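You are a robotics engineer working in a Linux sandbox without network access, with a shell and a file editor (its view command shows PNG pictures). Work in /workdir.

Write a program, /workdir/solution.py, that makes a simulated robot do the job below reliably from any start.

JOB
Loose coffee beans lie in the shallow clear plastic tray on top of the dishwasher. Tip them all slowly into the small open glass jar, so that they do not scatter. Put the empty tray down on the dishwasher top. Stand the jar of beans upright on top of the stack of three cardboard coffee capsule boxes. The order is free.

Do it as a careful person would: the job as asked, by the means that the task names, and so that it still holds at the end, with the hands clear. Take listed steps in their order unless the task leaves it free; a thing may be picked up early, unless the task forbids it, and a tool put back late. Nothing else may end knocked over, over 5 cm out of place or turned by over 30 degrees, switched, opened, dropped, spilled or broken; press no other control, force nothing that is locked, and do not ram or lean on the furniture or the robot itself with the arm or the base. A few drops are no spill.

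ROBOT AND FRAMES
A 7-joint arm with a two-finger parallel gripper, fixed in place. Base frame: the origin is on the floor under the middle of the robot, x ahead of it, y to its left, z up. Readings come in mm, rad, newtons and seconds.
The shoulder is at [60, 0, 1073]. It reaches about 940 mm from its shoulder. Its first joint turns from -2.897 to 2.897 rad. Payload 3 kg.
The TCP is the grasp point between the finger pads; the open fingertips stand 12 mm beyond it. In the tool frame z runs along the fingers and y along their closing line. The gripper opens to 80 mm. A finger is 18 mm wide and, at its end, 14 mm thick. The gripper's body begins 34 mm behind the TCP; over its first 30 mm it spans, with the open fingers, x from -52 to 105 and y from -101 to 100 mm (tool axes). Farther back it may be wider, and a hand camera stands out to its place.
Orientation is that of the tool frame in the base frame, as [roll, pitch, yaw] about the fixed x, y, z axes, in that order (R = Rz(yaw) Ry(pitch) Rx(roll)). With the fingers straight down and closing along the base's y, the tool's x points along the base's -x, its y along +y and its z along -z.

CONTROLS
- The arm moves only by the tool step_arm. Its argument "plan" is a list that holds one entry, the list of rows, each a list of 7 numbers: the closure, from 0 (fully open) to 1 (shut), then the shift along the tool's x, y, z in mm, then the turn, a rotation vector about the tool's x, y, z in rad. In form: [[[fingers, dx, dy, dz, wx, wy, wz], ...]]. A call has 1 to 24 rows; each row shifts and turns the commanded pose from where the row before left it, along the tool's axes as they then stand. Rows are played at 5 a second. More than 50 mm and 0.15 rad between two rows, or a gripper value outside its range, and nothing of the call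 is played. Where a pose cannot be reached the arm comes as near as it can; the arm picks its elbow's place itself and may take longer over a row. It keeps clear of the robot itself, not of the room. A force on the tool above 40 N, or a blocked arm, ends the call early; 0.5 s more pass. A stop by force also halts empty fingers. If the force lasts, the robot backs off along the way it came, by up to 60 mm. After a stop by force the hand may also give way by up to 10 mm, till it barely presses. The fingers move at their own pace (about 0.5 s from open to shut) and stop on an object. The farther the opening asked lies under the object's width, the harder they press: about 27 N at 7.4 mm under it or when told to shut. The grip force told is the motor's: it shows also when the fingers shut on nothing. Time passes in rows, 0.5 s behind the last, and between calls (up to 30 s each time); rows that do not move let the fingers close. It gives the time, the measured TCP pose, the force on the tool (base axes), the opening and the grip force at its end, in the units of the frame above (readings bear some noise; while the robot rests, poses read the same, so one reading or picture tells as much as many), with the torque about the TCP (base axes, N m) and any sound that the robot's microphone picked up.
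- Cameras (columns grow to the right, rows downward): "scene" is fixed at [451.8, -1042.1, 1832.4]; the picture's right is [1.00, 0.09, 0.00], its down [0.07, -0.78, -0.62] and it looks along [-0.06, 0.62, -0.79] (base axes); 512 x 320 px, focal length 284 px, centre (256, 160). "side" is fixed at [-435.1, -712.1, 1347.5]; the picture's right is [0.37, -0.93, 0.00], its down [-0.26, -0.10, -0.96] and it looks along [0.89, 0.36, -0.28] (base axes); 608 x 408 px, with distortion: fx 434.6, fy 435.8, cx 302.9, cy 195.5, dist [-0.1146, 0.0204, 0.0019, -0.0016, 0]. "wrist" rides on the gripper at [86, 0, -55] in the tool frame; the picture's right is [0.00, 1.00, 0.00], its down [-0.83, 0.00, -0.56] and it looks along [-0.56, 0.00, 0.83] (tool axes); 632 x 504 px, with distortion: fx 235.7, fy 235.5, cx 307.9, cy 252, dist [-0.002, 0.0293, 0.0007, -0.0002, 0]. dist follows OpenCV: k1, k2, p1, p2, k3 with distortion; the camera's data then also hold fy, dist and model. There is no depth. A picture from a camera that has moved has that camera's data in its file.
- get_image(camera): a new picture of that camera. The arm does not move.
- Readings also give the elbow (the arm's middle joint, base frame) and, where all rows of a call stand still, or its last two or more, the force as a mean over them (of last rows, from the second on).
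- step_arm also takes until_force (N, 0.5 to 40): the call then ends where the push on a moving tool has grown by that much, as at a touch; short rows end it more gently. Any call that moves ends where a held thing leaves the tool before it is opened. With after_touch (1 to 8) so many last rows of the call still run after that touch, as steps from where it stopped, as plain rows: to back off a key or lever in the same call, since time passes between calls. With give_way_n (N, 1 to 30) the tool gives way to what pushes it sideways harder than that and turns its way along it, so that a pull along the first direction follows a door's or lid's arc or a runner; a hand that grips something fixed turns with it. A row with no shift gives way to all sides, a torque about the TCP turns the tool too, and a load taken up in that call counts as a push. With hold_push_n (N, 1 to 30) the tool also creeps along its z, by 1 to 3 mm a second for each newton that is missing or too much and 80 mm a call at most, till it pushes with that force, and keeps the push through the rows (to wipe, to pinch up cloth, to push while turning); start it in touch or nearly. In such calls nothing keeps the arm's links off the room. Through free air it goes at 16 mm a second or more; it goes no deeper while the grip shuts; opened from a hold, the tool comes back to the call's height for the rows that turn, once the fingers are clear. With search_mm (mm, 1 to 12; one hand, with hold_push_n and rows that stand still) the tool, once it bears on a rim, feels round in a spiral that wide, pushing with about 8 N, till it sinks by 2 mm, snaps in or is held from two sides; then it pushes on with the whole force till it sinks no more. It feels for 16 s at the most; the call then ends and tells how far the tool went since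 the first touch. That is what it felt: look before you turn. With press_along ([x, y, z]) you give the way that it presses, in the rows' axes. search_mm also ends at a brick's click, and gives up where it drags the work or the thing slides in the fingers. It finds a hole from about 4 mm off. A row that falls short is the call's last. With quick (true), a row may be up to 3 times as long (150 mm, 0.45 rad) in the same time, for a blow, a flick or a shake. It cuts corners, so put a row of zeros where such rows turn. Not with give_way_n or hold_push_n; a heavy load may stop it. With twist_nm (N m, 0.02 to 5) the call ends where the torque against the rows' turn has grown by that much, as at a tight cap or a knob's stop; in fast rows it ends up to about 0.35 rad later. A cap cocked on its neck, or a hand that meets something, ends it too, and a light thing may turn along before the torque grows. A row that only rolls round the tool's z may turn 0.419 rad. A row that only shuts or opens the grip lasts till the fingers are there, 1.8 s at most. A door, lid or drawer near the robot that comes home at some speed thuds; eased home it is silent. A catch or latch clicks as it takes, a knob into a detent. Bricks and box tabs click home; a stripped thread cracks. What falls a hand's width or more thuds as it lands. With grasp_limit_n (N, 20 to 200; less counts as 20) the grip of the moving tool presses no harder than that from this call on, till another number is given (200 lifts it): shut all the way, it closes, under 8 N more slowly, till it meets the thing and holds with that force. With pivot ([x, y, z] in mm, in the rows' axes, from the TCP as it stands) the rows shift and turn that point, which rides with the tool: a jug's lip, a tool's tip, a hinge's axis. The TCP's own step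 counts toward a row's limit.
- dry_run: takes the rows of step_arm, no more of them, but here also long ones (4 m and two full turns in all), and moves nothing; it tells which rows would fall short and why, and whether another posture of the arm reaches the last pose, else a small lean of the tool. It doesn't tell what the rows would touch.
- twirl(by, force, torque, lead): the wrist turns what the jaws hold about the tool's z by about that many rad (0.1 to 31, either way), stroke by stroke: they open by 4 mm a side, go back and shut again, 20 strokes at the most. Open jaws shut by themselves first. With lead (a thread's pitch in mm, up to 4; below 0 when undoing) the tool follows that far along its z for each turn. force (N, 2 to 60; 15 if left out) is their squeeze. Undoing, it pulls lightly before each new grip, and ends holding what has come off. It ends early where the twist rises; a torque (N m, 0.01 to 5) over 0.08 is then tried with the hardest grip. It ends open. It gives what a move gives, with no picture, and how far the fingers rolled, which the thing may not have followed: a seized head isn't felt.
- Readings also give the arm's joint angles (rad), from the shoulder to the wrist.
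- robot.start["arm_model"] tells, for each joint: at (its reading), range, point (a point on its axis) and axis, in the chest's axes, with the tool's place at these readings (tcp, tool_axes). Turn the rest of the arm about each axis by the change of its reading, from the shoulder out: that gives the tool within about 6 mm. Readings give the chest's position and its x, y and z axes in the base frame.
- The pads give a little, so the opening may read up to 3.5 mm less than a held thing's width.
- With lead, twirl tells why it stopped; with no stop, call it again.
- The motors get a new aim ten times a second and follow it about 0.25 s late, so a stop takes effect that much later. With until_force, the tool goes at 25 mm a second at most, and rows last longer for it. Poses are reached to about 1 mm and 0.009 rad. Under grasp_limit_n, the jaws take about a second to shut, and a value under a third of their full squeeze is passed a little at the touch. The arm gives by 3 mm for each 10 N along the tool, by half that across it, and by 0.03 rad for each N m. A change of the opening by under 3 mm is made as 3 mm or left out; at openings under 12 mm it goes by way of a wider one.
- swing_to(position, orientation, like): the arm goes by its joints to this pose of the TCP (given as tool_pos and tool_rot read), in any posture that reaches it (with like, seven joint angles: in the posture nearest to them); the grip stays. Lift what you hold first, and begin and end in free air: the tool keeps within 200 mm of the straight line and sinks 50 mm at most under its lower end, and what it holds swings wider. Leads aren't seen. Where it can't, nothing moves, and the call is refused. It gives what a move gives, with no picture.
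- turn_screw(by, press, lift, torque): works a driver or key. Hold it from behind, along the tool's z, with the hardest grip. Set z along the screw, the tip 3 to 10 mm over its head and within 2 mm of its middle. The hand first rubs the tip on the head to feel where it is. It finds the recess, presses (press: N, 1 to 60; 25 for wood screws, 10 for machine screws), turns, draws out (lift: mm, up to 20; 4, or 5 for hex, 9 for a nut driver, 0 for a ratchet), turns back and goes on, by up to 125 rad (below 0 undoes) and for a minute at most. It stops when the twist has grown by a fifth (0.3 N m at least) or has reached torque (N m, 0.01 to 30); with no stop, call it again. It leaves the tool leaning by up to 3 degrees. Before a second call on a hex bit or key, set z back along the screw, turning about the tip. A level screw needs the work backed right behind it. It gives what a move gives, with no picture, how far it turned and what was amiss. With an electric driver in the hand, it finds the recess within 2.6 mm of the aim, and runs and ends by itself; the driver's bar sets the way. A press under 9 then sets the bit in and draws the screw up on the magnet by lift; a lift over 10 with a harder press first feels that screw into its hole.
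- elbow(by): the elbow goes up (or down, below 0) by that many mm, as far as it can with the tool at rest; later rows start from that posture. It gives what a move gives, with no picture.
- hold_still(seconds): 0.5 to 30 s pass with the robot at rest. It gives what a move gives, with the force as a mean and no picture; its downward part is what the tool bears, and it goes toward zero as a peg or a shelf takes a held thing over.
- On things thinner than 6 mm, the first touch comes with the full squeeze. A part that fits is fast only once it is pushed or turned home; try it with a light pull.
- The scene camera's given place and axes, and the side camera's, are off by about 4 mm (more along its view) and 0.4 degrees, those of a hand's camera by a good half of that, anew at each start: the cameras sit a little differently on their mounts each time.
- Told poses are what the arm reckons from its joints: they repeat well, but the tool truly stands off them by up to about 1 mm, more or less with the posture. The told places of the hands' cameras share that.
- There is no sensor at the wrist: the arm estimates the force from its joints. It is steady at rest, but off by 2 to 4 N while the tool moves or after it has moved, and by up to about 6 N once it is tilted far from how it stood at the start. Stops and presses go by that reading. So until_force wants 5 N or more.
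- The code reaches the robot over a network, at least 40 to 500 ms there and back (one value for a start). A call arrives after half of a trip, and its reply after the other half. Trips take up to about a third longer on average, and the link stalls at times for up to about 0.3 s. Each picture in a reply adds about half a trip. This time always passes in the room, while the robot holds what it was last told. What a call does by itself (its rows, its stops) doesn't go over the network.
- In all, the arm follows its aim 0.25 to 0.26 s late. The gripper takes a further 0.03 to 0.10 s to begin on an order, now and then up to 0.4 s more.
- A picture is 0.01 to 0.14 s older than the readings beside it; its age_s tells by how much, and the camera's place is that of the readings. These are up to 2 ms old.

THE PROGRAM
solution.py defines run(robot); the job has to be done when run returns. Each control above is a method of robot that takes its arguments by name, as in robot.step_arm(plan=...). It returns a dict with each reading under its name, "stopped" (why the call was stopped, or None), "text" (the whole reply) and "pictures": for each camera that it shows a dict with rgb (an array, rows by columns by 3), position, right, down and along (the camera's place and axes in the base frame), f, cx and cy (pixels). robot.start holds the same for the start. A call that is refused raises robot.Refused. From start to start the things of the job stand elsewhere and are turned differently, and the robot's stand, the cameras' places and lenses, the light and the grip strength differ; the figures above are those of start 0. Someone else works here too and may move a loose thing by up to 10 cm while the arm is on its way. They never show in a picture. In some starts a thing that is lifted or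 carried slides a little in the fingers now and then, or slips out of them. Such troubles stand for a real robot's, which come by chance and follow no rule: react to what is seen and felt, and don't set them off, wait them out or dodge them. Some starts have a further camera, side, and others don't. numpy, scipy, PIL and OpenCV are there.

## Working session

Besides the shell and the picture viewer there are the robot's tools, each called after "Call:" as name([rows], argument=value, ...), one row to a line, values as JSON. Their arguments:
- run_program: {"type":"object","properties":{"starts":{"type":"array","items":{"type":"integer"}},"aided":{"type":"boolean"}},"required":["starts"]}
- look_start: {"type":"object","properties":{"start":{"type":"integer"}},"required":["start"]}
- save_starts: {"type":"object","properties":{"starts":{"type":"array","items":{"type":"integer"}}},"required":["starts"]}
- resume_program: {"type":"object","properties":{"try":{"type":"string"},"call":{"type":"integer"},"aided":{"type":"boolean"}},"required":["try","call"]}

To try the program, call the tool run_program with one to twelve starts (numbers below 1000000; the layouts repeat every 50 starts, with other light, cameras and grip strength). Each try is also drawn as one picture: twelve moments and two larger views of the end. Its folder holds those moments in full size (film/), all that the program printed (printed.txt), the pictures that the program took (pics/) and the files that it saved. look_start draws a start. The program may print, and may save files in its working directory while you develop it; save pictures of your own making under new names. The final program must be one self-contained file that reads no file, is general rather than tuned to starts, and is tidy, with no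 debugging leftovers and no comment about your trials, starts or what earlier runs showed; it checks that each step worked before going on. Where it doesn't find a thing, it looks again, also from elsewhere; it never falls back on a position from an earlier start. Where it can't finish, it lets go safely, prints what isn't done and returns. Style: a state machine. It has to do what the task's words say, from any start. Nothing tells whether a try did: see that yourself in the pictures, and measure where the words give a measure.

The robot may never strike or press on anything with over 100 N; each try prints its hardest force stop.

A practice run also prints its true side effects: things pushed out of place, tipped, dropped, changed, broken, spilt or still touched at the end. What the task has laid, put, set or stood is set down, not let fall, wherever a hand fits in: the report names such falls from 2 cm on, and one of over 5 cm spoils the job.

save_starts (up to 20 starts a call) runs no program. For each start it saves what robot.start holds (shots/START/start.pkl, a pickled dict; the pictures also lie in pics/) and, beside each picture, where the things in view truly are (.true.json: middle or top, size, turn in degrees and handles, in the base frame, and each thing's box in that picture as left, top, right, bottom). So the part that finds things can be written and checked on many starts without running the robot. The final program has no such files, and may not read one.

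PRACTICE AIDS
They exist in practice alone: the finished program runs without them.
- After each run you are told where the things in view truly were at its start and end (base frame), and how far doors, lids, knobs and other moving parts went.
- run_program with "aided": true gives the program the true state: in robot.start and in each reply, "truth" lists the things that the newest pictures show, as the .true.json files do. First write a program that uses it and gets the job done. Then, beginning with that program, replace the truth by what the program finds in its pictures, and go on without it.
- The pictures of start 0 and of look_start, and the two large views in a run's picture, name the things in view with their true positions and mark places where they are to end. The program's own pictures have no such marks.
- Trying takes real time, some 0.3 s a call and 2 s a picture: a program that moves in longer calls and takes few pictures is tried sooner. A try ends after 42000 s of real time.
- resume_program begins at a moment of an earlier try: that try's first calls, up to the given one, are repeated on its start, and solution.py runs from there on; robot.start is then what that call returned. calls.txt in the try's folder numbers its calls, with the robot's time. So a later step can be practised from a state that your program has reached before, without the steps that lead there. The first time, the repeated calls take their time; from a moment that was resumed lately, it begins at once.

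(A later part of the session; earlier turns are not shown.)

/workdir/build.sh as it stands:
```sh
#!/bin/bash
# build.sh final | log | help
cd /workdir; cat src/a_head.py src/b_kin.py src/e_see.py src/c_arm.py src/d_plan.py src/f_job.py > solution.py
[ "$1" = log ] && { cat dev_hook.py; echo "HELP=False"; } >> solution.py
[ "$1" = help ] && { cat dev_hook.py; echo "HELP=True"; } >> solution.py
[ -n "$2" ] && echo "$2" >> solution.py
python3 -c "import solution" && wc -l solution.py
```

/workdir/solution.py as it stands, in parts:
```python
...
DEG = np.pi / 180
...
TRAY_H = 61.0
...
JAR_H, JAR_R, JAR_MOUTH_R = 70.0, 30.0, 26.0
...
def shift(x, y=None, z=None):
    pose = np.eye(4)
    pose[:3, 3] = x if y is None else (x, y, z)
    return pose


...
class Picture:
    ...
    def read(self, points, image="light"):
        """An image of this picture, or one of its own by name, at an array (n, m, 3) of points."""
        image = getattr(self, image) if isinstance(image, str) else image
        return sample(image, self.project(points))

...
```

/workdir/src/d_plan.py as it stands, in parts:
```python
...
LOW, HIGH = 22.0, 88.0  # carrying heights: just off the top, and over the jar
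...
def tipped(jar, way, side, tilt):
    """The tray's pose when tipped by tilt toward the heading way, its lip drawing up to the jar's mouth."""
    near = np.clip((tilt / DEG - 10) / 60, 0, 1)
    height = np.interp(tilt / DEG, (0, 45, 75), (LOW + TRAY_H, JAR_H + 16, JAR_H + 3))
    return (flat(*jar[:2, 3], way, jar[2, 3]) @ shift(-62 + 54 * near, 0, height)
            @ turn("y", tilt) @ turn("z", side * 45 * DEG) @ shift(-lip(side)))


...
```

```bash
cd /workdir && cat src/a_head.py src/c_arm.py && cat verify.py mkres2.py
```

```text
"""Tip the coffee beans from the tray into the jar, put the tray down, stand the jar on the box stack.

Lengths are in mm and angles in rad, in the base frame unless a name says otherwise.
A pose is a 4 x 4 matrix. The job itself is the state machine in class Job.
"""
from dataclasses import dataclass

import cv2
import numpy as np
from scipy import ndimage
from scipy.spatial.transform import Rotation

DEG = np.pi / 180
UP = np.array([0.0, 0.0, 1.0])

# The things of the job.
TOP_Z = 850.0                       # height of the dishwasher top
TOP_WIDTH = 600.0
SINK_EDGE = 440.0                   # the counter goes on level this far to the left of the top's middle
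TRAY_H = 61.0
TRAY_RIM = (80.0, 44.5, 24.0)       # half length, half width, corner radius
TRAY_FLOOR = (68.0, 33.0, 14.0)
TRAY_TAPER = 7 * DEG
JAR_H, JAR_R, JAR_MOUTH_R = 70.0, 30.0, 26.0
BOX_DEPTH, BOX_WIDTH, STACK_H = 125.0, 94.0, 267.0

EYE = np.array([86.0, 0.0, -55.0])  # the hand camera's place in the tool frame
TIPS = np.array([0.0, 0.0, 12.0])   # the place between the fingertips in the tool frame


# ---------------------------------------------------------------- geometry

def turn(axis, angle):
    """Pose that turns about an axis through the origin."""
    if isinstance(axis, str):
        axis = np.eye(3)["xyz".index(axis)]
    pose = np.eye(4)
    pose[:3, :3] = cv2.Rodrigues(np.asarray(axis, float) * angle)[0]
    return pose


def shift(x, y=None, z=None):
    pose = np.eye(4)
    pose[:3, 3] = x if y is None else (x, y, z)
    return pose


def inverse(pose):
    return np.linalg.inv(pose)


def apply(pose, points):
    return np.asarray(points, float) @ pose[:3, :3].T + pose[:3, 3]


def flat(x, y, yaw=0.0, z=TOP_Z):
    """Pose of a thing that stands upright at x, y."""
    return shift(x, y, z) @ turn("z", yaw)


# A fallen jar's frame lies on the top under its middle, with x toward its mouth. This is the jar in that frame.
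LYING = shift(-JAR_H / 2, 0, JAR_R) @ turn("y", 90 * DEG)


def heading(pose):
    return np.arctan2(pose[1, 0], pose[0, 0])


def wrap(angle):
    return (angle + np.pi) % (2 * np.pi) - np.pi


def hand(yaw, pitch=0.0, roll=0.0):
    """Tool turn with the camera side toward yaw and the fingers leaning that way by pitch."""
    return turn("z", yaw) @ turn("x", roll) @ turn("y", -pitch) @ np.diag([1.0, -1.0, -1.0, 1.0])


def rotvec(pose):
    return Rotation.from_matrix(pose[..., :3, :3]).as_rotvec()


def apart(a, b):
    """Distance and angle between two poses."""
    return np.linalg.norm(a[:3, 3] - b[:3, 3]), np.linalg.norm(rotvec(inverse(a) @ b))


def between(a, b, step, swing):
    """Poses on the straight way from a (left out) to b, at most step mm and swing rad apart."""
    w = rotvec(inverse(a) @ b)
    d = b[:3, 3] - a[:3, 3]
    n = max(1, int(np.ceil(max(np.linalg.norm(d) / step, np.linalg.norm(w) / swing))))
    return [shift(d * k / n) @ a @ turn(w, k / n) for k in range(1, n + 1)]


def outline(shape, z, spacing=4.0):
    """Points and outward normals of a rounded rectangle (half length, half width, radius)."""
    a, b, r = shape
    points, normals = [], []
    for quarter, (sx, sy) in enumerate(((1, 1), (-1, 1), (-1, -1), (1, -1))):
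        centre = np.array([sx * (a - r), sy * (b - r)])
        n = max(2, int(round(r * np.pi / 2 / spacing)))
        for t in (quarter + (np.arange(n) + 0.5) / n) * np.pi / 2:
            normals.append([np.cos(t), np.sin(t)])
            points.append(centre + r * np.array(normals[-1]))
        t = (quarter + 1) * np.pi / 2
        out, along = np.array([np.cos(t), np.sin(t)]), np.array([-np.sin(t), np.cos(t)])
        length = 2 * ((a if quarter % 2 == 0 else b) - r)
        n = int(round(length / spacing))
        for k in range(n):
            normals.append(out)
            points.append(centre + r * out + along * length * (k + 0.5) / n)
    n = len(points)
    return np.c_[points, np.full(n, z)], np.c_[normals, np.zeros(n)]


def circle(radius, z, spacing=3.0):
    return outline((radius, radius, radius), z, spacing)


# ---------------------------------------------------------------- moving and looking

class Stuck(Exception):
    """A step could not be carried out."""


class Arm:
    """Moves the tool through poses given in the base frame and keeps the latest readings."""

    def __init__(self, robot):
        self.robot = robot
        self.closure = 0.0
        self.take(robot.start)
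        self.camera_offset = camera_offset(robot.start["pictures"]["wrist"], self.pose)

    def take(self, reply):
        self.reply = reply
        self.pose = shift(reply["tool_pos"])
        self.pose[:3, :3] = Rotation.from_euler("xyz", reply["tool_rot"]).as_matrix()
        self.joints = np.array(reply["joint angles"])
        self.gap = reply["finger_gap"]
        return reply

    def rows(self, poses):
        rows, last = [], self.pose
        for pose in poses:
            step = inverse(last) @ pose
            rows.append([float(v) for v in (self.closure, *step[:3, 3], *rotvec(step))])
            last = pose
        return rows

    def play(self, poses, **options):
        """Go through the poses, one a row. True if the tool got to the last one."""
        poses = list(poses)
        while poses:
            part = between(self.pose, poses.pop(0), 48, 0.145)
            room = 24 - len(part)
            part, poses = part + poses[:room], poses[room:]
            self.take(self.robot.step_arm(plan=[self.rows(part)], **options))
            distance, angle = apart(self.pose, part[-1])
            if self.reply["stopped"] or distance > 6 or angle > 0.05:
                return False
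        return True

    def holds(self):
        """Whether the fingers have stopped on something wider than the opening asked for."""
        return 1.2 < self.gap - 80 * (1 - self.closure) < 17

    def in_touch(self):
        """Whether the last move ended against something."""
        return bool(self.reply["stopped"]) or np.linalg.norm(self.reply["contact_force"]) > 11

    def reaches(self, poses):
        """Whether the arm can follow the poses from its present posture."""
        return "would fall short" not in self.robot.dry_run(plan=[self.rows(poses)])

    def line(self, goal, step=35.0, swing=0.12, **options):
        return self.play(between(self.pose, goal, step, swing), **options)

    def swing(self, pose, posture):
        """Go to the pose by the joints, ending in about that posture. True if the tool got there."""
        angles = Rotation.from_matrix(pose[:3, :3]).as_euler("xyz").tolist()
        self.take(self.robot.swing_to(position=pose[:3, 3].tolist(), orientation=angles, like=posture.tolist()))
        return not self.in_touch()

    def open_to(self, gap, **options):
        self.closure = float(np.clip(1 - gap / 80, 0, 1))
        self.take(self.robot.step_arm(plan=[self.rows([self.pose] * 3)], **options))

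    def look(self):
        """A picture from the hand camera, with the hand itself blanked out."""
        data = self.robot.get_image(camera="wrist")["pictures"]["wrist"]
        picture = Picture(data, self.pose[:3, :3] @ self.camera_offset)
        picture.hide_hand(self.pose, self.gap)
        return picture

    def look_round(self):
        """Pictures from the fixed cameras."""
        return [Picture(self.robot.get_image(camera=name)["pictures"][name])
                for name in self.robot.start["pictures"] if name != "wrist"]
# verify.py OUT run... : per run, the jar on the stack (two views) and a top-down mosaic of the closing sweep
from lib import *
import sys,warnings; warnings.simplefilter('ignore')
C=np.eye(4); C[:3,:3]=np.array([[0,1,0],[-.829,0,-.559],[-.559,0,.829]]).T; C[:3,3]=EYE
def load(f):
    d=json.load(open(f)); d['rgb']=cv2.imread(f[:-5]+'.png'); return d
tiles=[]
for run in sys.argv[2:]:
    st,T=shot(int(run.split('start')[1])%50); top=truetop(T); jar=top@shift(STACK_SPOT)@shift(-18,0,12)
    fs=sorted(glob.glob(f'runs/{run}/pics/*wrist.json')); D=[load(f) for f in fs[-14:]]
    near=sorted(D[-9:-6],key=lambda d:0)[-2:]; crops=[]
    for d in near:
        p=Picture(d); u,v=p.project(jar[:3,3]); r=0.22*np.linalg.norm(p.project(jar[:3,3]+200*p.pose[:3,0])-[u,v])*1.3
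        M=np.float32([[100/r,0,100-u*100/r],[0,100/r,100-v*100/r]]); crops.append(cv2.warpAffine(d['rgb'],M,(200,200),flags=cv2.INTER_CUBIC))
    ch=Chart(top,(-10,430,-320,450),1.1); L=[]
    for d in D[-6:]:
        p=Picture(d); p.colour=d['rgb'].astype(np.float32); p.hide_hand(p.pose@inverse(C),80)
        pts=ch.points(2); im=p.read(pts,'colour'); w=np.linalg.norm(pts[...,:2]-p.pose[:2,3],axis=-1); w[np.isnan(im[...,0])]=1e9; L.append((im,w))
    k=np.argmin([w for _,w in L],axis=0); m=np.nan_to_num(np.choose(k[...,None],[i for i,_ in L])).astype(np.uint8)[::-1,::-1]
    t=np.hstack([np.vstack(crops),m[:400]]); tiles.append(np.ascontiguousarray(t))
mont(tiles,2,sys.argv[1],labels=sys.argv[2:])
"""mkres2.py RUN 'code': solution.py that resumes an unlogged try, with the room taken from the layout's truth."""
import sys,subprocess
from lib import *
run,code=sys.argv[1],sys.argv[2]
st,T=shot(int(run.split('start')[1])%50)
C=np.eye(4); C[:3,:3]=np.array([[0,1,0],[-.829,0,-.559],[-.559,0,.829]]).T; C[:3,3]=EYE
f=sorted(glob.glob(f'runs/{run}/pics/*wrist.json'))[0]; d=json.load(open(f)); d['rgb']=cv2.imread(f[:-5]+'.png')[...,::-1]
off=camera_offset(d,toolpose(st) if np.linalg.norm(apply(toolpose(st),EYE)-d['position'])<1 else Picture(d).pose@inverse(C)); print(off)
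A=lambda m:'np.array(%r)'%np.round(m,6).tolist()
subprocess.run(['./build.sh','log','SETBACKS=6'])
open('solution.py','a').write(f'''
_Job=Job
class Job(_Job):
    def __init__(s,robot):
        global camera_offset
        camera_offset=lambda *a:{A(off)}
        robot.start={{**{ {k:st[k] for k in ('arm_model','chest position','chest axes')} !r},**robot.r.start}}
        robot.start['pictures']={{c:None for c in ('scene','wrist')}}
        _Job.__init__(s,robot); s.room=Room(s.kin,{A(truetop(T))}); job=s
        {code}
''')
```

```bash
cd /workdir && cat src/e_see.py
```

```text
# ---------------------------------------------------------------- pictures

def sample(image, pixels):
    return cv2.remap(image, pixels.astype(np.float32), None, cv2.INTER_LINEAR, borderValue=(np.nan,) * 4)


class Picture:
    """A camera's picture that can be read at points of the room. Hidden points read as NaN."""

    def __init__(self, data, offset=(0, 0, 0)):
        self.pose = shift(np.add(data["position"], offset))
        self.pose[:3, :3] = np.array([data["right"], data["down"], data["along"]]).T
        self.focus = np.array([data["f"], data.get("fy", data["f"])])
        self.centre = np.array([data["cx"], data["cy"]]) - 0.5
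        self.distortion = data.get("dist", np.zeros(5))
        self.colour = np.log(cv2.GaussianBlur(data["rgb"].astype(np.float32), (0, 0), 0.7) + 8)
        self.light = self.colour.mean(axis=2)
        self.warmth = self.colour[..., 0] - self.colour[..., 2]
        down, right = np.gradient(self.light - cv2.GaussianBlur(self.light, (0, 0), 3.0))
        tensor = np.dstack([down * down - right * right, -2 * right * down, right * right + down * down])
        tensor = cv2.GaussianBlur(tensor, (0, 0), 0.6)
        level = tensor[..., 2] + cv2.GaussianBlur(tensor[..., 2], (0, 0), 3.0) + 0.0025 ** 2
        self.grain = 2 * tensor[..., :2] / level[..., None]     # edges as cosine and sine of twice their slope

    def project(self, points):
        local = apply(inverse(self.pose), points)
        depth = np.maximum(local[..., 2], 1e-3)
        x, y = np.clip(local[..., 0] / depth, -3, 3), np.clip(local[..., 1] / depth, -3, 3)
        k1, k2, p1, p2, k3 = self.distortion
        r2 = x * x + y * y
        near = np.minimum(r2, 2.5)
        gain = 1 + near * (k1 + near * (k2 + near * k3))
        pixels = np.stack([x * gain + 2 * p1 * x * y + p2 * (r2 + 2 * x * x),
                           y * gain + p1 * (r2 + 2 * y * y) + 2 * p2 * x * y], axis=-1)
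        return np.where(local[..., 2:] > 1, pixels * self.focus + self.centre, -1e3)

    def read(self, points, image="light"):
        """An image of this picture, or one of its own by name, at an array (n, m, 3) of points."""
        image = getattr(self, image) if isinstance(image, str) else image
        return sample(image, self.project(points))

    def hide(self, pose, low, high):
        """Blank out what a box, given by two corners in the frame pose, covers."""
        steps = [np.linspace(a, b, 5) for a, b in zip(low, high)]
        points = apply(pose, np.stack(np.meshgrid(*steps), axis=-1).reshape(-1, 3))
        pixels = self.project(points[apply(inverse(self.pose), points)[:, 2] > 5])
        if len(pixels):
            mask = np.zeros(self.light.shape, np.uint8)
            cv2.fillConvexPoly(mask, cv2.convexHull(np.round(pixels).astype(np.int32)), 1)
            for image in (self.light, self.warmth, self.colour, self.grain):
                image[mask > 0] = np.nan

    def hide_hand(self, tool, gap):
        self.hide(tool, (-30, -100, -60), (21, 100, -34))
        for side in (1, -1):
            for z, deep, inner, outer in ((-7, 13, -1, 15.5), (-18, -7, 8, 22), (-29, -18, 11, 27), (-36, -27, 5, 28)):
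                self.hide(tool, (-11, side * (gap / 2 + inner), z), (11, side * (gap / 2 + outer), deep))


class Contour:
    """A curve on a thing, and how it shows.

    rate takes the brightness on the curve, inside and outside of it, and before and behind along it.
    With facing 1 or -1 it shows only on the side toward the camera, or only on the far side.
    """

    def __init__(self, curve, width, rate, weight=1.0, facing=0, image="light"):
        self.points, self.normals = curve
        self.width, self.rate, self.weight, self.facing, self.image = width, rate, weight, facing, image
        self.share = weight / 2 if facing else weight

    def stencil(self, normals):
        across, along = self.width * normals, self.width * np.cross(UP, normals)
        return 0 * across, -across, across, -along, along

    def shows(self, picture, points, normals):
        return self.facing * ((picture.pose[:3, 3] - points) * normals).sum(axis=-1) >= 0

    def ratings(self, picture, poses):
        """How well each point shows (up to 1), with the thing at each of the poses."""
        turns = poses[:, :3, :3].transpose(0, 2, 1)
        points = self.points @ turns + poses[:, None, :3, 3]
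        rating = self.rate(*(picture.read(points + step @ turns, self.image) for step in self.stencil(self.normals)))
        return rating * self.shows(picture, points, self.normals @ turns)


class Edge:
    """A level curve on a thing that shows from close by as a sharp edge or line, bright or dark."""

    def __init__(self, curve, weight, facing=0):
        self.points, self.normals = curve
        self.weight, self.facing = weight, facing

    def course(self, eyes):
        """For each place of the camera in the thing's frame: the points, the way the edge runs, and what shows."""
        shows = self.facing * ((eyes[:, None] - self.points) * self.normals).sum(axis=-1) >= 0
        return self.points, np.cross(UP, self.normals), shows

    def ratings(self, picture, poses):
        """How well the picture's grain follows the edge at each point, with the thing at each of the poses."""
        turns, places = poses[:, :3, :3].transpose(0, 2, 1), poses[:, None, :3, 3]
        points, ways, shows = self.course(((picture.pose[:3, 3] - places) @ poses[:, :3, :3])[:, 0])
        points = points @ turns + places
        pixels = picture.project(points)
        x, y = np.moveaxis(picture.project(points + ways @ turns) - pixels, -1, 0)
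        grain = sample(picture.grain, pixels)
        rating = (grain[..., 0] * (x * x - y * y) + grain[..., 1] * 2 * x * y) / (x * x + y * y + 1e-9)
        return np.where(shows, rating, np.nan)


class Flanks(Edge):
    """The two sides of an upright cylinder or cone between two heights, wherever the camera stands."""

    def __init__(self, radii, heights, weight):
        self.heights = np.tile(np.arange(*heights, 2.0), 2)
        self.radii = np.interp(self.heights, heights, radii)
        self.taper, self.weight = np.diff(radii) / np.diff(heights), weight

    def course(self, eyes):
        distance = np.hypot(eyes[:, :1], eyes[:, 1:2])
        sides = np.repeat([1, -1], len(self.heights) // 2)
        angles = np.arctan2(eyes[:, 1:2], eyes[:, :1]) + sides * np.arccos(np.minimum(self.radii / distance, 1))
        out = np.stack([np.cos(angles), np.sin(angles), 0 * angles], axis=-1)
        return out * self.radii[:, None] + UP * self.heights[:, None], UP + self.taper * out, distance > self.radii


class Mouth(Edge):
    """A rim that shows on its near side, and all round from above it."""

    def __init__(self, curve, weight):
        super().__init__(curve, weight, facing=1)

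    def course(self, eyes):
        points, ways, shows = super().course(eyes)
        return points, ways, shows | (eyes[:, 2:] > points[:, 2])


class Laid:
    """An edge of the jar, for poses of the fallen jar's frame."""

    def __init__(self, edge):
        self.edge, self.weight = edge, edge.weight

    def ratings(self, picture, poses):
        return self.edge.ratings(picture, poses @ LYING)


def segment(a, b, normal, spacing):
    n = max(2, int(np.linalg.norm(np.subtract(b, a)) / spacing))
    return np.linspace(a, b, n), np.tile(normal, (n, 1)).astype(float)


def joined(*curves):
    return tuple(np.concatenate(parts) for parts in zip(*curves))


def thinned(curve):
    """An outline with few points left on its long sides, since these say nothing of where its ends are."""
    points, normals = curve
    keep = (np.abs(normals[:, 0]) > 0.01) | (np.arange(len(points)) % 4 == 0)
    return points[keep], normals[keep]


def brighter_inside(middle, inner, outer, before, behind):
    return np.tanh((inner - outer) / 0.6)


def bright_line(middle, inner, outer, before, behind):
    return np.tanh((before + middle + behind - 1.5 * (inner + outer)) / 3 / 0.025)


def dark_line(middle, inner, outer, before, behind):
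    return np.tanh((1.5 * (inner + outer) - before - middle - behind) / 3 / 0.03)


def any_edge(middle, inner, outer, before, behind):
    return np.tanh((np.abs(inner - outer) - np.abs(before - behind)) / 0.1)


def darker_inside(middle, inner, outer, before, behind):
    return np.tanh((outer - inner) / 0.08)


def match(pictures, contours, poses):
    """The mean rating of the contours for each of the poses; what is hidden counts as nothing."""
    total = sum(c.weight * np.nan_to_num(c.ratings(p, poses)).mean(axis=1) for c in contours for p in pictures)
    return total / len(pictures) / sum(c.share for c in contours)


def agreement(picture, edges, poses, least=0.3):
    """The mean rating of those parts of the edges that show, for each of the poses."""
    ratings = [(edge.weight, edge.ratings(picture, poses)) for edge in edges]
    total = sum(weight * np.nan_to_num(rating).mean(axis=1) for weight, rating in ratings)
    shown = sum(weight * np.isfinite(rating).mean(axis=1) for weight, rating in ratings)
    return total / np.maximum(shown, least * sum(edge.weight for edge in edges))


def nudged(pose, steps):
    """The pose moved along and turned about its own axes by each row (x, y, z, wx, wy, wz) of steps."""
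    moves = np.tile(np.eye(4), (len(steps), 1, 1))
    moves[:, :3, 3], moves[:, :3, :3] = steps[:, :3], Rotation.from_rotvec(steps[:, 3:]).as_matrix()
    return pose @ moves


def climb(score, pose, reach, first=9, rounds=5):
    """The best-scoring pose within reach (x, y, z, wx, wy, wz) of pose, and its score."""
    reach, count = np.array(reach, float), first
    for _ in range(rounds):
        axes = [np.linspace(-r, r, count) if r else [0.0] for r in reach]
        poses = nudged(pose, np.stack(np.meshgrid(*axes), axis=-1).reshape(-1, 6))
        scores = np.concatenate([score(part) for part in np.array_split(poses, 1 + len(poses) // 2000)])
        pose, reach, count = poses[np.argmax(scores)], reach * 2 / (count - 1), 5
    return pose, scores.max()


class Chart:
    """A level grid of points over a patch (depth from, to, left from, to) of the frame."""

    def __init__(self, frame, patch, cell):
        self.frame, self.cell = frame, cell
        u, v = np.meshgrid(np.arange(*patch[:2], cell), np.arange(*patch[2:], cell), indexing="ij")
        self.local = np.stack([u, v, 0 * u], axis=-1)

    def points(self, z):
        return apply(self.frame, self.local + [0, 0, z])

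    def gather(self, layers, offsets):
        """For each cell, the sum over the layers of the value that lies at the layer's offset from it."""
        cells = np.round(offsets[:, :2] / self.cell).astype(int)
        rows, columns = self.local.shape[:2]
        total = np.zeros((rows, columns), np.float32)
        for layer, (i, j) in zip(layers, cells):
            total[max(0, -i):rows - max(0, i), max(0, -j):columns - max(0, j)] += (
                layer[max(0, i):rows + min(0, i), max(0, j):columns + min(0, j)])
        return total

    def scores(self, pictures, contours, yaws):
        """How well level contours show with their thing at each cell, for each of the yaws."""
        normals = np.array([turn("z", k * 15 * DEG)[:3, 0] for k in range(24)])
        scores = np.zeros((len(yaws), *self.local.shape[:2]), np.float32)
        for contour in contours:
            points = self.points(contour.points[0, 2])
            layers = np.zeros((24, *points.shape[:2]), np.float32)
            for picture in pictures:
                plane = picture.read(points, contour.image)
                for layer, normal in zip(layers, normals):
                    rating = contour.rate(*(self.moved(plane, step) for step in contour.stencil(normal)))
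                    layer += np.nan_to_num(rating) * contour.shows(picture, points, self.frame[:3, :3] @ normal)
            for score, yaw in zip(scores, yaws):
                ways = (np.arctan2(contour.normals[:, 1], contour.normals[:, 0]) + yaw) / (15 * DEG)
                facing = [layers[k] for k in np.round(ways).astype(int) % 24]
                score += self.gather(facing, apply(turn("z", yaw), contour.points)) * contour.weight / len(facing)
        return scores / len(pictures) / sum(c.share for c in contours)

    def moved(self, plane, step):
        move = np.float32([[1, 0, -step[1] / self.cell], [0, 1, -step[0] / self.cell]])
        return cv2.warpAffine(plane, move, plane.shape[::-1], borderValue=np.nan)

    def peaks(self, scores, yaws, count, apart_by):
        """Poses at the highest scores (yaws, rows, columns) that lie apart from each other."""
        best, which = scores.max(axis=0), scores.argmax(axis=0)
        poses = []
        for _ in range(count):
            cell = np.unravel_index(np.argmax(best), best.shape)
            poses.append(self.frame @ shift(self.local[cell]) @ turn("z", yaws[which[cell]]))
            best[np.linalg.norm(self.local - self.local[cell], axis=-1) < apart_by] = -np.inf
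        return poses


# ---------------------------------------------------------------- finding things

# Where the dark pads meet the white fingers of the open hand, in the tool frame.
PAD_EDGES = [Contour(joined(segment((8.7, side * 50.0, 11), (8.7, side * 50.0, -5), (0, -side, 0), 1.2),
                            segment((7.5, side * 48.8, -6.2), (-7.5, side * 48.8, -6.2), (0, -side, 0), 1.2)),
                     0.7, brighter_inside) for side in (1, -1)]
TOP_EDGES = [Contour(joined(segment((-3, -295, 0), (-3, 295, 0), (-1, 0, 0), 10),
                            segment((5, 300, 0), (400, 300, 0), (0, 1, 0), 10),
                            segment((5, -300, 0), (260, -300, 0), (0, -1, 0), 10)), width, brighter_inside)
             for width in (9.0, 3.0)]


def camera_offset(data, tool):
    """How far the hand camera truly sits from its told place (tool axes), judged by the open fingers."""
    picture = Picture(data)
    seen, score = climb(lambda poses: match([picture], PAD_EDGES, poses), tool, (8, 8, 8, 0, 0, 0), first=21)
    return apply(inverse(seen), tool[:3, 3]) if score > 0.5 else np.zeros(3)


def tints(picture):
    """Images of how green, how like cardboard, how white and how black each pixel is."""
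    red, green, blue = picture.colour.transpose(2, 0, 1)
    light = picture.light - np.nanmedian(picture.light)
    warm = red - blue - np.nanmedian((red - blue)[light > 0.3])
    return dict(green=np.clip(np.minimum(green - red - 0.12, 2 * (green - blue)) / 0.15, 0, 1),
                card=np.clip((warm - 0.25) / 0.2, 0, 1),
                white=np.clip(light / 0.4, 0, 1) * np.clip((0.25 - warm) / 0.1, 0, 1),
                black=np.clip((-0.4 - light) / 0.4, 0, 1))


# Spots that show a tint from most sides: (tint, weight, height, depths, lefts) in the frame of the dishwasher top.
LANDMARKS = [
    ("green", 3.0, 60, (390, 430, 470), (0,)),
    ("green", 3.0, 160, (390, 430, 470), (0,)),
    ("green", 2.0, 20, (260, 300, 340), (-30, 30)),
    ("card", 1.0, 90, (490, 550), (200, 245)),
    ("card", 1.0, 220, (490, 550), (200, 245)),
    ("black", 0.7, 230, (345, 385), (-215, -175)),
    ("white", 3.0, 0, (40, 120, 200), (-260, -130, 0, 130, 260)),
    ("white", -1.5, 0, (40, 120, 200), (-360, 360)),
]


def find_top(pictures):
    """The frame of the dishwasher top, from the tints of what stands on it, then from its edges."""
    chart = Chart(shift(0, 0, TOP_Z), (-1400, 1400, -1400, 1400), 20.0)
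    images = [tints(picture) for picture in pictures]
    layers, offsets = [], []
    for tint, weight, z, depths, lefts in LANDMARKS:
        layer = sum(np.nan_to_num(p.read(chart.points(z), i[tint])) for p, i in zip(pictures, images))
        spots = [(u, v, 0) for u in depths for v in lefts]
        layers += [layer * weight / len(spots) / len(pictures)] * len(spots)
        offsets += spots
    yaws = np.arange(0, 360, 4) * DEG
    scores = np.array([chart.gather(layers, apply(turn("z", yaw), offsets)) for yaw in yaws])
    return chart.peaks(scores, yaws, 1, 0)[0], scores.max()


def fit_top(pictures, top):
    top, _ = climb(lambda poses: match(pictures, TOP_EDGES[:1], poses), top, (70, 70, 0, 0, 0, 12 * DEG), 17, 2)
    return climb(lambda poses: match(pictures, TOP_EDGES[1:], poses), top, (10, 10, 0, 0, 0, 1.5 * DEG), 9, 3)


TRAY_LINES = [Contour(outline((77.5, 42.0, 21.5), TRAY_H - 0.5), 4.5, bright_line, 1.0),
              Contour(outline(TRAY_FLOOR, 2.0), 4.0, bright_line, 0.6)]
JAR_LINES = [Contour(circle(27.0, JAR_H), 2.6, dark_line, 1.0, facing=-1),
             Contour(circle(23.7, JAR_H), 2.6, bright_line, 0.4, facing=-1),
             Contour(circle(29.0, JAR_H), 2.5, darker_inside, 0.4, facing=-1),
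             Contour(circle(25.5, 0.0), 3.5, darker_inside, 0.4, facing=-1),
             Contour(circle(28.0, 61.5), 3.5, dark_line, 1.0, facing=1),
             Contour(circle(30.0, 57.0), 3.0, darker_inside, 0.8, facing=1),
             Contour(circle(29.3, 0.0), 2.6, dark_line, 0.4, facing=1)]
TRAY_EDGES = [Edge(thinned(outline(shape, z, 3.0)), weight)
              for shape, z, weight in (((80.7, 45.2, 24.7), 60.3, 1.0), ((76.2, 40.7, 20.2), 55.5, 1.0),
                                       ((76.3, 40.8, 20.3), 60.5, 0.4), ((68.0, 32.5, 18.0), 1.5, 0.7))]
JAR_EDGES = [Edge(circle(26.0, 70.6), 1.0), Edge(circle(30.0, 60.0), 0.8, facing=1),
             Edge(circle(27.0, 61.3), 0.4, facing=-1), Edge(circle(29.4, 2.0), 0.8, facing=1),
             Flanks((JAR_R, JAR_R), (6, 58), 0.6)]
FALLEN_LINES = [Contour(outline((JAR_H / 2, JAR_R, 8.0), JAR_R), 5.0, darker_inside)]
FALLEN_EDGES = [Laid(edge) for edge in (
    Edge(circle(28.0, 1.0), 1.0, facing=1), Edge(circle(26.0, 4.0), 1.0, facing=-1), Mouth(circle(26.0, 71.0), 1.0),
    Flanks((29.5, 29.5), (2, 10), 1.0), Flanks((27.5, 27.5), (6, 56), 1.5), Flanks((29.5, 26.0), (62, 70), 1.5))]
BOX_TOP = outline((BOX_DEPTH / 2, BOX_WIDTH / 2, 1.0), 0.0)
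BOX_LINES = [Contour(BOX_TOP, 4.0, brighter_inside, 2.0, image="warmth"), Contour(BOX_TOP, 2.0, any_edge)]


def locate(pictures, contours, chart, yaws, count=3):
    """The best places for an upright thing on the chart: [(score, pose)], best first."""
    found = []
    for pose in chart.peaks(chart.scores(pictures, contours, yaws), yaws, count, 25):
        reach = (4, 4, 0, 0, 0, 4 * DEG if len(yaws) > 1 else 0)
        pose, score = climb(lambda poses: match(pictures, contours, poses), pose, reach, 5, 4)
        found.append((score, pose))
    return sorted(found, key=lambda pair: -pair[0])


def refit(picture, edges, pose, reach, spin=0.0, least=0.3):
    """An upright thing's pose within reach (mm) and spin (rad) of where it was taken to be, and its score."""
    return climb(lambda poses: agreement(picture, edges, poses, least), pose, (reach, reach, 0, 0, 0, spin),
                 first=int(reach) + 3 if spin else 2 * int(reach) + 1, rounds=4)


def fit_held(picture, kind, tool, grip):
    """The pose of a thing in the fingers, and its score. It may have crept, sagged, or slid down and swung."""
    pivot = tool @ turn("y", np.arctan2(-grip[0, 2], grip[0, 0]))
    thing = inverse(pivot) @ tool @ inverse(grip)

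    def score(pivots):
        return agreement(picture, kind.edges, pivots @ thing)

    def settle(pose):
        pose, _ = climb(score, pose, (1, 1, 0, kind.sag, 0, 0), 9 if kind.sag else 3, 2)
        pose, _ = climb(score, pose, (3, 1, 2, 0, 0, 0), 5, 2)
        return climb(score, pose, (0.5, 0.5, 0.5, kind.sag / 6, 0, 0), 3, 1)

    down = -pivot[2, :3] * [1, 0, 1]
    down /= max(np.linalg.norm(down), 0.3)
    slides = nudged(pivot, np.array([[*(drop * down + aside * np.cross(down, (0, 1, 0))), 0, swing, 0]
                                     for drop in np.arange(0, 42, 1.2) for aside in np.arange(-4.5, 5, 1.5)
                                     for swing in kind.swings if drop > 8 or abs(swing) > 5 * DEG]))
    kept, slid = settle(pivot), settle(slides[np.argmax(score(slides))])
    pose, rating = slid if slid[1] > kept[1] + 0.1 else kept
    return pose @ thing, rating


def beans_on(picture, pose, half_length, half_width, sizes=(0, np.inf)):
    """Places (n, 3) of beans, or of heaps of them, on a level patch about the pose. sizes limits their area."""
    chart = Chart(pose, (-half_length - 12, half_length + 12, -half_width - 12, half_width + 12), 0.8)
    points = chart.points(3.0)
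    plane = picture.read(points)
    seen = ndimage.binary_erosion(np.isfinite(plane), iterations=5, border_value=1)
    ground = cv2.medianBlur((np.nan_to_num(plane, nan=np.nanmedian(plane)) * 40).astype(np.uint8), 35) / 40
    dark = ndimage.binary_opening((ground - plane > 0.36) & seen, np.ones((4, 4)))
    dark &= (np.abs(chart.local[..., :2]) < (half_length, half_width)).all(axis=-1)
    _, _, stats, centres = cv2.connectedComponentsWithStats(dark.astype(np.uint8))
    area = stats[1:, cv2.CC_STAT_AREA] * chart.cell ** 2
    columns, rows = np.round(centres[1:][(sizes[0] < area) & (area < sizes[1])]).astype(int).T
    return points[rows, columns]


def stray_beans(pictures, room, least):
    """Places of beans that show in at least so many pictures, on the open top or on the counter beside it."""
    sightings = [beans_on(picture, room.spot(230, 78), 227, 357, (18, 400)) for picture in pictures]
    beans = []
    for bean in np.concatenate(sightings):
        seen = sum((np.linalg.norm(others - bean, axis=1) < 4).any() for others in sightings)
        free = block_gap(np.array([[[*bean, 0]]]), [*room.appliances, stack_block(room.stack)])[0] > 3
        depth, left, _ = apply(inverse(room.top), bean)
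        plain = left < TOP_WIDTH / 2 - 6 or (left > TOP_WIDTH / 2 + 14 and depth > 35)
        if seen >= least and free and plain and all(np.linalg.norm(bean - other) > 5 for other in beans):
            beans.append(bean)
    return beans
```

View /workdir/v/ver2.png

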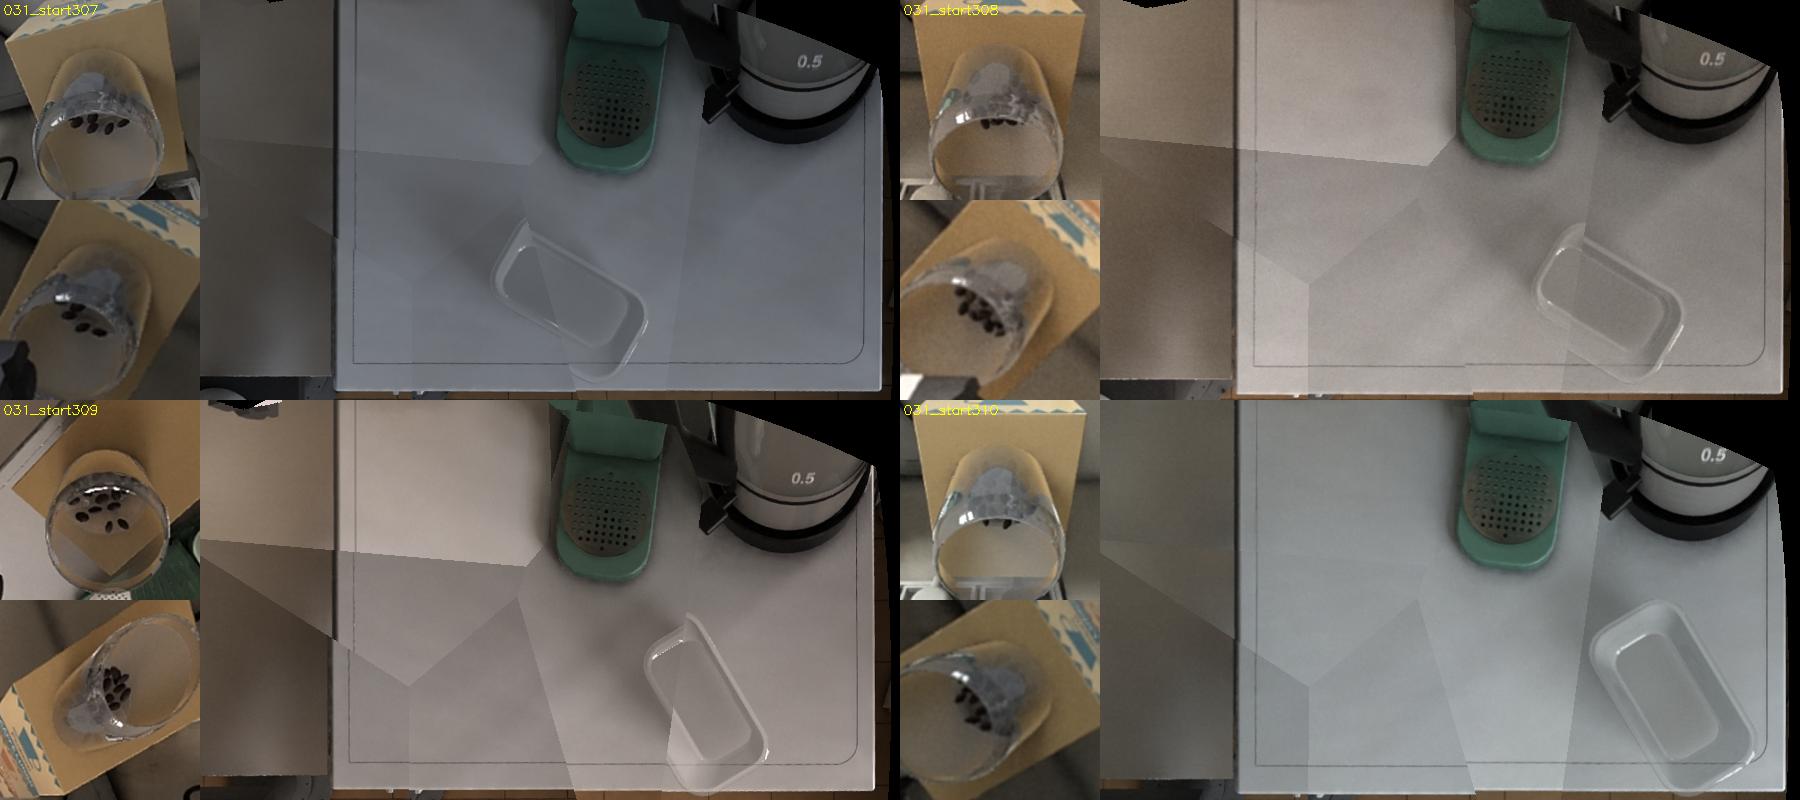

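```bash
cd /workdir && python3 - <<'E'
s=open('src/d_plan.py').read()
s=s.replace("np.interp(tilt / DEG, (0, 45, 75), (LOW + TRAY_H, JAR_H + 16, JAR_H + 3))","np.interp(tilt / DEG, (0, 45, 75, 100), (LOW + TRAY_H, JAR_H + 16, JAR_H + 4, JAR_H - 1))")
s=s.replace("shift(-62 + 54 * near, 0, height)","shift(-62 + 50 * near, 0, height)")
open('src/d_plan.py','w').write(s)
E
./build.sh final; awk 'length>120' solution.py; cat src/b_kin.py; cat t_full.py
```

```text
1541 solution.py


# ---------------------------------------------------------------- the arm's model and the room

class Kinematics:
    """Forward and inverse kinematics for many postures at once."""

    def __init__(self, start):
        model = start["arm_model"]
        chest = shift(start["chest position"])
        chest[:3, :3] = np.array(start["chest axes"]).T
        self.at = np.array(model["at"])
        self.low, self.high = np.array(model["range"]).T
        self.points = apply(chest, model["point"])
        self.axes = np.array(model["axis"]) @ chest[:3, :3].T
        self.axes /= np.linalg.norm(self.axes, axis=1, keepdims=True)
        self.tcp = apply(chest, model["tcp"])
        self.tool = Rotation.from_matrix(chest[:3, :3] @ np.array(model["tool_axes"]).T).as_matrix()
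        self.cross = np.array([np.cross(np.eye(3), axis) for axis in self.axes])
        self.shoulder = self.points[0]

    def forward(self, q):
        """Tool poses, joint places and joint axes of the postures q."""
        n = len(q)
        rot, move = np.tile(np.eye(3), (n, 1, 1)), np.zeros((n, 3))
        places, axes = np.empty((n, 7, 3)), np.empty((n, 7, 3))
        for j, k in enumerate(self.cross):
            places[:, j], axes[:, j] = rot @ self.points[j] + move, rot @ self.axes[j]
            angle = (q[:, j] - self.at[j])[:, None, None]
            rot = rot @ (np.eye(3) + np.sin(angle) * k + (1 - np.cos(angle)) * (k @ k))
            move = places[:, j] - rot @ self.points[j]
        poses = np.tile(np.eye(4), (n, 1, 1))
        poses[:, :3, :3], poses[:, :3, 3] = rot @ self.tool, rot @ self.tcp + move
        return poses, places, axes

    def solve(self, goals, q, rounds, relax=True):
        """Postures near q that reach the goals; also how far each misses, and its forearm's frame.

        With relax, the elbow moves upright and the joints away from their stops.
        Without it the joints move as little as they can, as the arm's own do when it follows rows.
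        """
        middle, half = (self.low + self.high) / 2, (self.high - self.low) / 2
        scale = 300.0
        for k in range(rounds + 1):
            poses, places, axes = self.forward(q)
            spin = goals[:, :3, :3] @ poses[:, :3, :3].transpose(0, 2, 1)
            error = np.c_[(goals[:, :3, 3] - poses[:, :3, 3]) / scale, rotvec(spin)]
            miss = np.linalg.norm(error, axis=1)
            if k == rounds:
                poses[:, :3] = np.stack([axes[:, 4], axes[:, 5], np.cross(axes[:, 4], axes[:, 5]), places[:, 4]], 2)
                return q, miss * scale, poses
            error *= np.minimum(1, 0.5 / (miss + 1e-9))[:, None]
            lever = np.cross(axes, poses[:, None, :3, 3] - places) / scale
            jac_t = np.concatenate([lever, axes], axis=2)
            jac = jac_t.transpose(0, 2, 1)
            ease = -0.4 * ((q - middle) / half) ** 7
            ease[:, 2] -= 0.1 * q[:, 2]
            if k == rounds - 1 or not relax:
                ease[:] = 0
            rest = error[..., None] - jac @ ease[..., None]
            q = q + ease + (jac_t @ np.linalg.solve(jac @ jac_t + 1e-3 * np.eye(6), rest))[..., 0]
            q = np.clip(q, self.low, self.high)

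    def seed(self, goals):
        """An elbow-up posture that faces each goal, to start solving from."""
        wrist = goals[:, :3, 3] - 150 * goals[:, :3, 2] - self.shoulder
        q = np.tile([0.0, 0.0, 0.0, 1.9, 0.0, 1.2, 0.0], (len(goals), 1))
        q[:, 0] = np.arctan2(wrist[:, 1], wrist[:, 0])
        spin = self.forward(q)[0][:, :3, :3].transpose(0, 2, 1) @ goals[:, :3, :3]
        roll = np.arctan2(spin[:, 1, 0] - spin[:, 0, 1], spin[:, 0, 0] + spin[:, 1, 1])
        middle = (self.low[6] + self.high[6]) / 2
        q[:, 6] = middle + wrap(roll - middle)
        return np.clip(q, self.low, self.high)

    def slack(self, q):
        """How far (rad) each posture is from a joint's stop or from a stretched elbow."""
        return np.minimum(np.minimum(q - self.low, self.high - q).min(axis=1), q[:, 3] - 0.55)


# Balls (x, y, z, radius) that cover the hand, its camera and the flange, in the tool frame.
HAND_BALLS = np.array(
    [[0, y, z, 30] for y in (-76, -38, 0, 38, 76) for z in (-62, -82)]
    + [[-30, y, -62, 25] for y in (-72, 72)]
    + [[90, 0, -62, 26], [60, 0, -92, 22], [0, 0, -130, 48], [0, 0, -180, 52], [0, 0, -235, 52]], float)
OPEN_HAND_BALLS = np.r_[HAND_BALLS, [[0, y, z, 15] for y in (-50, 50) for z in (0, -25)]]
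PINCH_BALLS = np.r_[HAND_BALLS - [0, 0, 0, 8], [[0, y, -12, 5] for y in (-24, -12, 12, 24)]]
# The forearm's frame lies in the wrist, with x along the forearm and y along the wrist's hinge.
FOREARM_BALLS = np.array([[x, 0, 0, 66] for x in (-380, -320, -260, -200)] + [[-140, 45, 0, 58], [0, 0, 0, 64]]
                         + [[x, 76, 0, 58] for x in (-90, -45, 0)], float)
TRAY_BALLS = np.array([[x, y, z, 20] for x in (-62, -21, 21, 62) for y in (-27, 27) for z in (18, 45)], float)
JAR_BALLS = np.array([[0, 0, 25, 32], [0, 0, 45, 32]], float)
FALLEN_BALLS = np.c_[apply(LYING, JAR_BALLS[:, :3]), JAR_BALLS[:, 3]]

# Blocks (depth from, to, left from, to, height from, to) in the frame of the dishwasher top,
# whose origin is the middle of its front edge.
FURNITURE = np.array([
    [0, 640, -300, 1500, -900, 0],        # dishwasher and sink counter
    [280, 580, -70, 62, 0, 258],          # coffee machine
    [238, 290, -52, 64, 0, 35],           # its drip tray
    [266, 290, -40, 52, 140, 258],        # its head
    [251, 290, -30, 45, 230, 262],        # its lever
    [275, 455, -285, -105, 0, 270],       # kettle
    [262, 345, -150, -70, 0, 250],        # its handle
    [603, 700, -1500, 1500, -900, 1500],  # wall with its picture and sockets
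    [350, 600, 720, 810, 0, 300],         # tap
], float)
STACK_SPOT = np.array([523.0, 223.0, STACK_H])


def block_gap(balls, blocks):
    """Least gap between each set of balls (n, m, 4) and the blocks (pose, half size)."""
    gap = np.full(len(balls), np.inf)
    for pose, half in blocks:
        out = np.abs(apply(inverse(pose), balls[..., :3])) - half
        reach = np.linalg.norm(np.maximum(out, 0), axis=-1) + np.minimum(out.max(axis=-1), 0)
        gap = np.minimum(gap, (reach - balls[..., 3]).min(axis=1))
    return gap


def tray_block(tray):
    return tray @ shift(0, 0, TRAY_H / 2), np.array([TRAY_RIM[0], TRAY_RIM[1], TRAY_H / 2])


def jar_block(jar):
    return jar @ shift(0, 0, JAR_H / 2), np.array([JAR_R - 2, JAR_R - 2, JAR_H / 2])


def fallen_block(fallen):
    return jar_block(fallen @ LYING)


def stack_block(stack):
    return stack @ shift(0, 0, -STACK_H / 2), np.array([BOX_DEPTH, BOX_WIDTH, STACK_H]) / 2


def carried(poses, balls):
    """Balls that ride with each of the poses, in the base frame."""
    centres = balls[:, :3] @ poses[:, :3, :3].transpose(0, 2, 1) + poses[:, None, :3, 3]
    return np.concatenate([centres, np.tile(balls[:, 3:], (len(poses), 1, 1))], axis=2)


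class Room:
    """Where the furniture stands, and how well the arm can move between it."""

    def __init__(self, kinematics, top):
        self.kin = kinematics
        self.top = top
        self.stack = top @ shift(STACK_SPOT)
        low, high = FURNITURE[:, 0::2], FURNITURE[:, 1::2]
        self.counter, *self.appliances = [(top @ shift((a + b) / 2), (b - a) / 2) for a, b in zip(low, high)]

    def spot(self, depth, left, yaw=0.0):
        return self.top @ shift(depth, left, 0) @ turn("z", yaw)

    def inside(self, pose, left=TOP_WIDTH / 2):
        """How far the pose lies within the front and right edges of the dishwasher top, and the given left edge."""
        depth, side, _ = apply(inverse(self.top), pose[:3, 3])
        return min(depth, TOP_WIDTH / 2 + side, left - side)

    def ease(self, paths, q=None, things=(), balls=HAND_BALLS, joints=True):
        """Follow tool paths (n, m, 4, 4) from the posture q, or from a fresh one.

        Gives each path's least margin (0: at a limit or in touch, 1: ample) and its postures.
        With joints, their stops count too, and so does a straight wrist, where they run wild.
        """
        paths = np.asarray(paths)
        blocks = [self.counter, *self.appliances, stack_block(self.stack), *things]
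        if q is None:
            q = self.kin.solve(paths[:, 0], self.kin.seed(paths[:, 0]), 25)[0]
        q = np.broadcast_to(q, (len(paths), 7))
        margins, postures = [], []
        for poses in paths.transpose(1, 0, 2, 3):
            q, miss, forearms = self.kin.solve(poses, q, 6, relax=False)
            hand_balls = carried(poses, balls)
            gap = block_gap(np.concatenate([hand_balls, carried(forearms, FOREARM_BALLS)], axis=1), blocks)
            own = np.linalg.norm(hand_balls[..., :2] - self.kin.shoulder[:2], axis=2) - hand_balls[..., 3]
            margins += [gap / 25, (own.min(axis=1) - 120) / 40, 3 - miss]
            if joints:
                margins += [self.kin.slack(q) / 0.25, 0.55 + 1.8 * q[:, 5]]
            postures.append(q)
        return np.min(margins, axis=0), np.stack(postures, axis=1)

    def load_ease(self, paths, balls, things=()):
        """Least margin of a carried thing along its own paths (n, m, 4, 4)."""
        paths = np.asarray(paths)
        gap = block_gap(carried(paths.reshape(-1, 4, 4), balls), [*self.appliances, *things])
        return gap.reshape(len(paths), -1).min(axis=1) / 15
# offline run of the planning side of the job with a fake arm: t_full.py FIRST STEP [SEED]
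from lib import *
import sys
class FakeArm:
    closure=0
    def look(self): return None
    def reaches(self,p): return True
class Dry(Job):
    def __init__(s,n,seed):
        st,T=shot(n); s.kin=Kinematics(st); s.room=Room(s.kin,truetop(T)); s.arm=FakeArm()
        s.arm.joints=np.array(st['joint angles']); s.arm.pose=toolpose(st)
        tray,jar=truetray(T),truejar(T)
        if seed:
            rng=np.random.default_rng(seed*100+n)
            for _ in range(500):
                t=shift(*rng.uniform(-70,70,2),0)@tray@turn('z',rng.uniform(-3,3)); j=shift(*rng.uniform(-70,70,2),0)@jar
                if (s.room.inside(t)>70 and s.room.inside(j)>45 and block_gap(carried(j[None],JAR_BALLS),[tray_block(t),*s.room.appliances])[0]>25
                    and s.room.load_ease([[t]],TRAY_BALLS)[0]>1): tray,jar=t,j; break
        s.true={TRAY:tray,JAR:jar}; s.places={}; s.hints={}; s.has_beans={TRAY:True,JAR:False}; s.ruled_out=[]
        s.pours=s.sweeps=s.jar_moves=0; s.jar_raised=s.stacked=s.stack_seen=False; s.load=None; s.strays=[]; s.out=[]
        s.arm.robot=type('R',(),{'Refused':KeyboardInterrupt}); s.note('jar%s tray%s'%(s.uv(jar),s.uv(tray)))
        s.view(s.room.spot(150,0),500)
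    def uv(s,p): return '(%d,%d)'%tuple(apply(inverse(s.room.top),p[:3,3])[:2])
    def note(s,t): s.out.append(t)
    def travel(s,goal,posture,twist=0):
        if not s.route(goal,posture,False):
            s.note('JOINTS')
            if not s.route(goal,posture,True): raise Stuck('no clear way')
        s.arm.pose=goal; s.arm.joints=posture
    def survey(s):
        s.places={}
        for k in (TRAY,JAR): s.view(s.true[k],240); s.places[k]=s.hints[k]=s.true[k]
        return s.decide
    def find_stack(s): s.view(s.room.stack@shift(-110,0,0),260); s.stack_seen=True; return s.decide
    def pick_up(s,kind):
        p=s.plan
        try: s.travel(shift(0,0,HOVER)@p['start']@p['grip'],p['posture'])
        except Stuck:
            s.note('!ROUTE'); s.ruled_out.append(p); raise
        s.note('%s %.2f/%.2f'%(kind.name,p['margin'],p['worth'])+(' p%.0f'%(np.arccos(-p['grip'][2,2])/DEG) if kind is JAR else '')+' j3 %.1f h%.0f'%(p['posture'][2],p['carry'][4][2,3]-850))
        s.load,s.grip,s.trail=kind,p['grip'],[p['start']]; del s.places[kind]; s.advance([p['start']])
    def advance(s,poses):
        path=np.array(poses)@s.grip; s.arm.joints=s.room.ease([path],s.arm.joints)[1][0,-1]; s.arm.pose=path[-1]; s.trail+=list(poses)
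    def pour(s):
        s.advance(s.plan['tilts'][0]); s.pours+=1; s.has_beans={TRAY:False,JAR:True}; return s.put_tray_down
    def set_down(s,pose):
        s.advance([pose,shift(0,0,HOVER)@pose]); k=s.load; s.load=None; s.true[k]=s.places[k]=s.hints[k]=pose; s.note('->'+s.uv(pose))
    def inspect(s): s.view(s.room.stack@shift(-150,0,0),260); s.stacked=True; return s.find_strays
    def find_strays(s):
        for spot in SWEEP_SPOTS: s.view(s.room.spot(*spot),260)
    def let_go(s):
        s.note('!SETBACK')
        if s.load: s.load=None; s.note('!HELD')
        s.places={}
if __name__=='__main__':
    seed=int(sys.argv[3]) if len(sys.argv)>3 else 0
    todo=range(int(sys.argv[1]),50,int(sys.argv[2])) if ',' not in sys.argv[1] else [int(x) for x in sys.argv[1].split(',') if x]
    for n in todo:
        t0=time.process_time(); j=Dry(n,seed); j.run(); print(n,' '.join(j.out),'%.0fs'%(time.process_time()-t0),flush=True)
```

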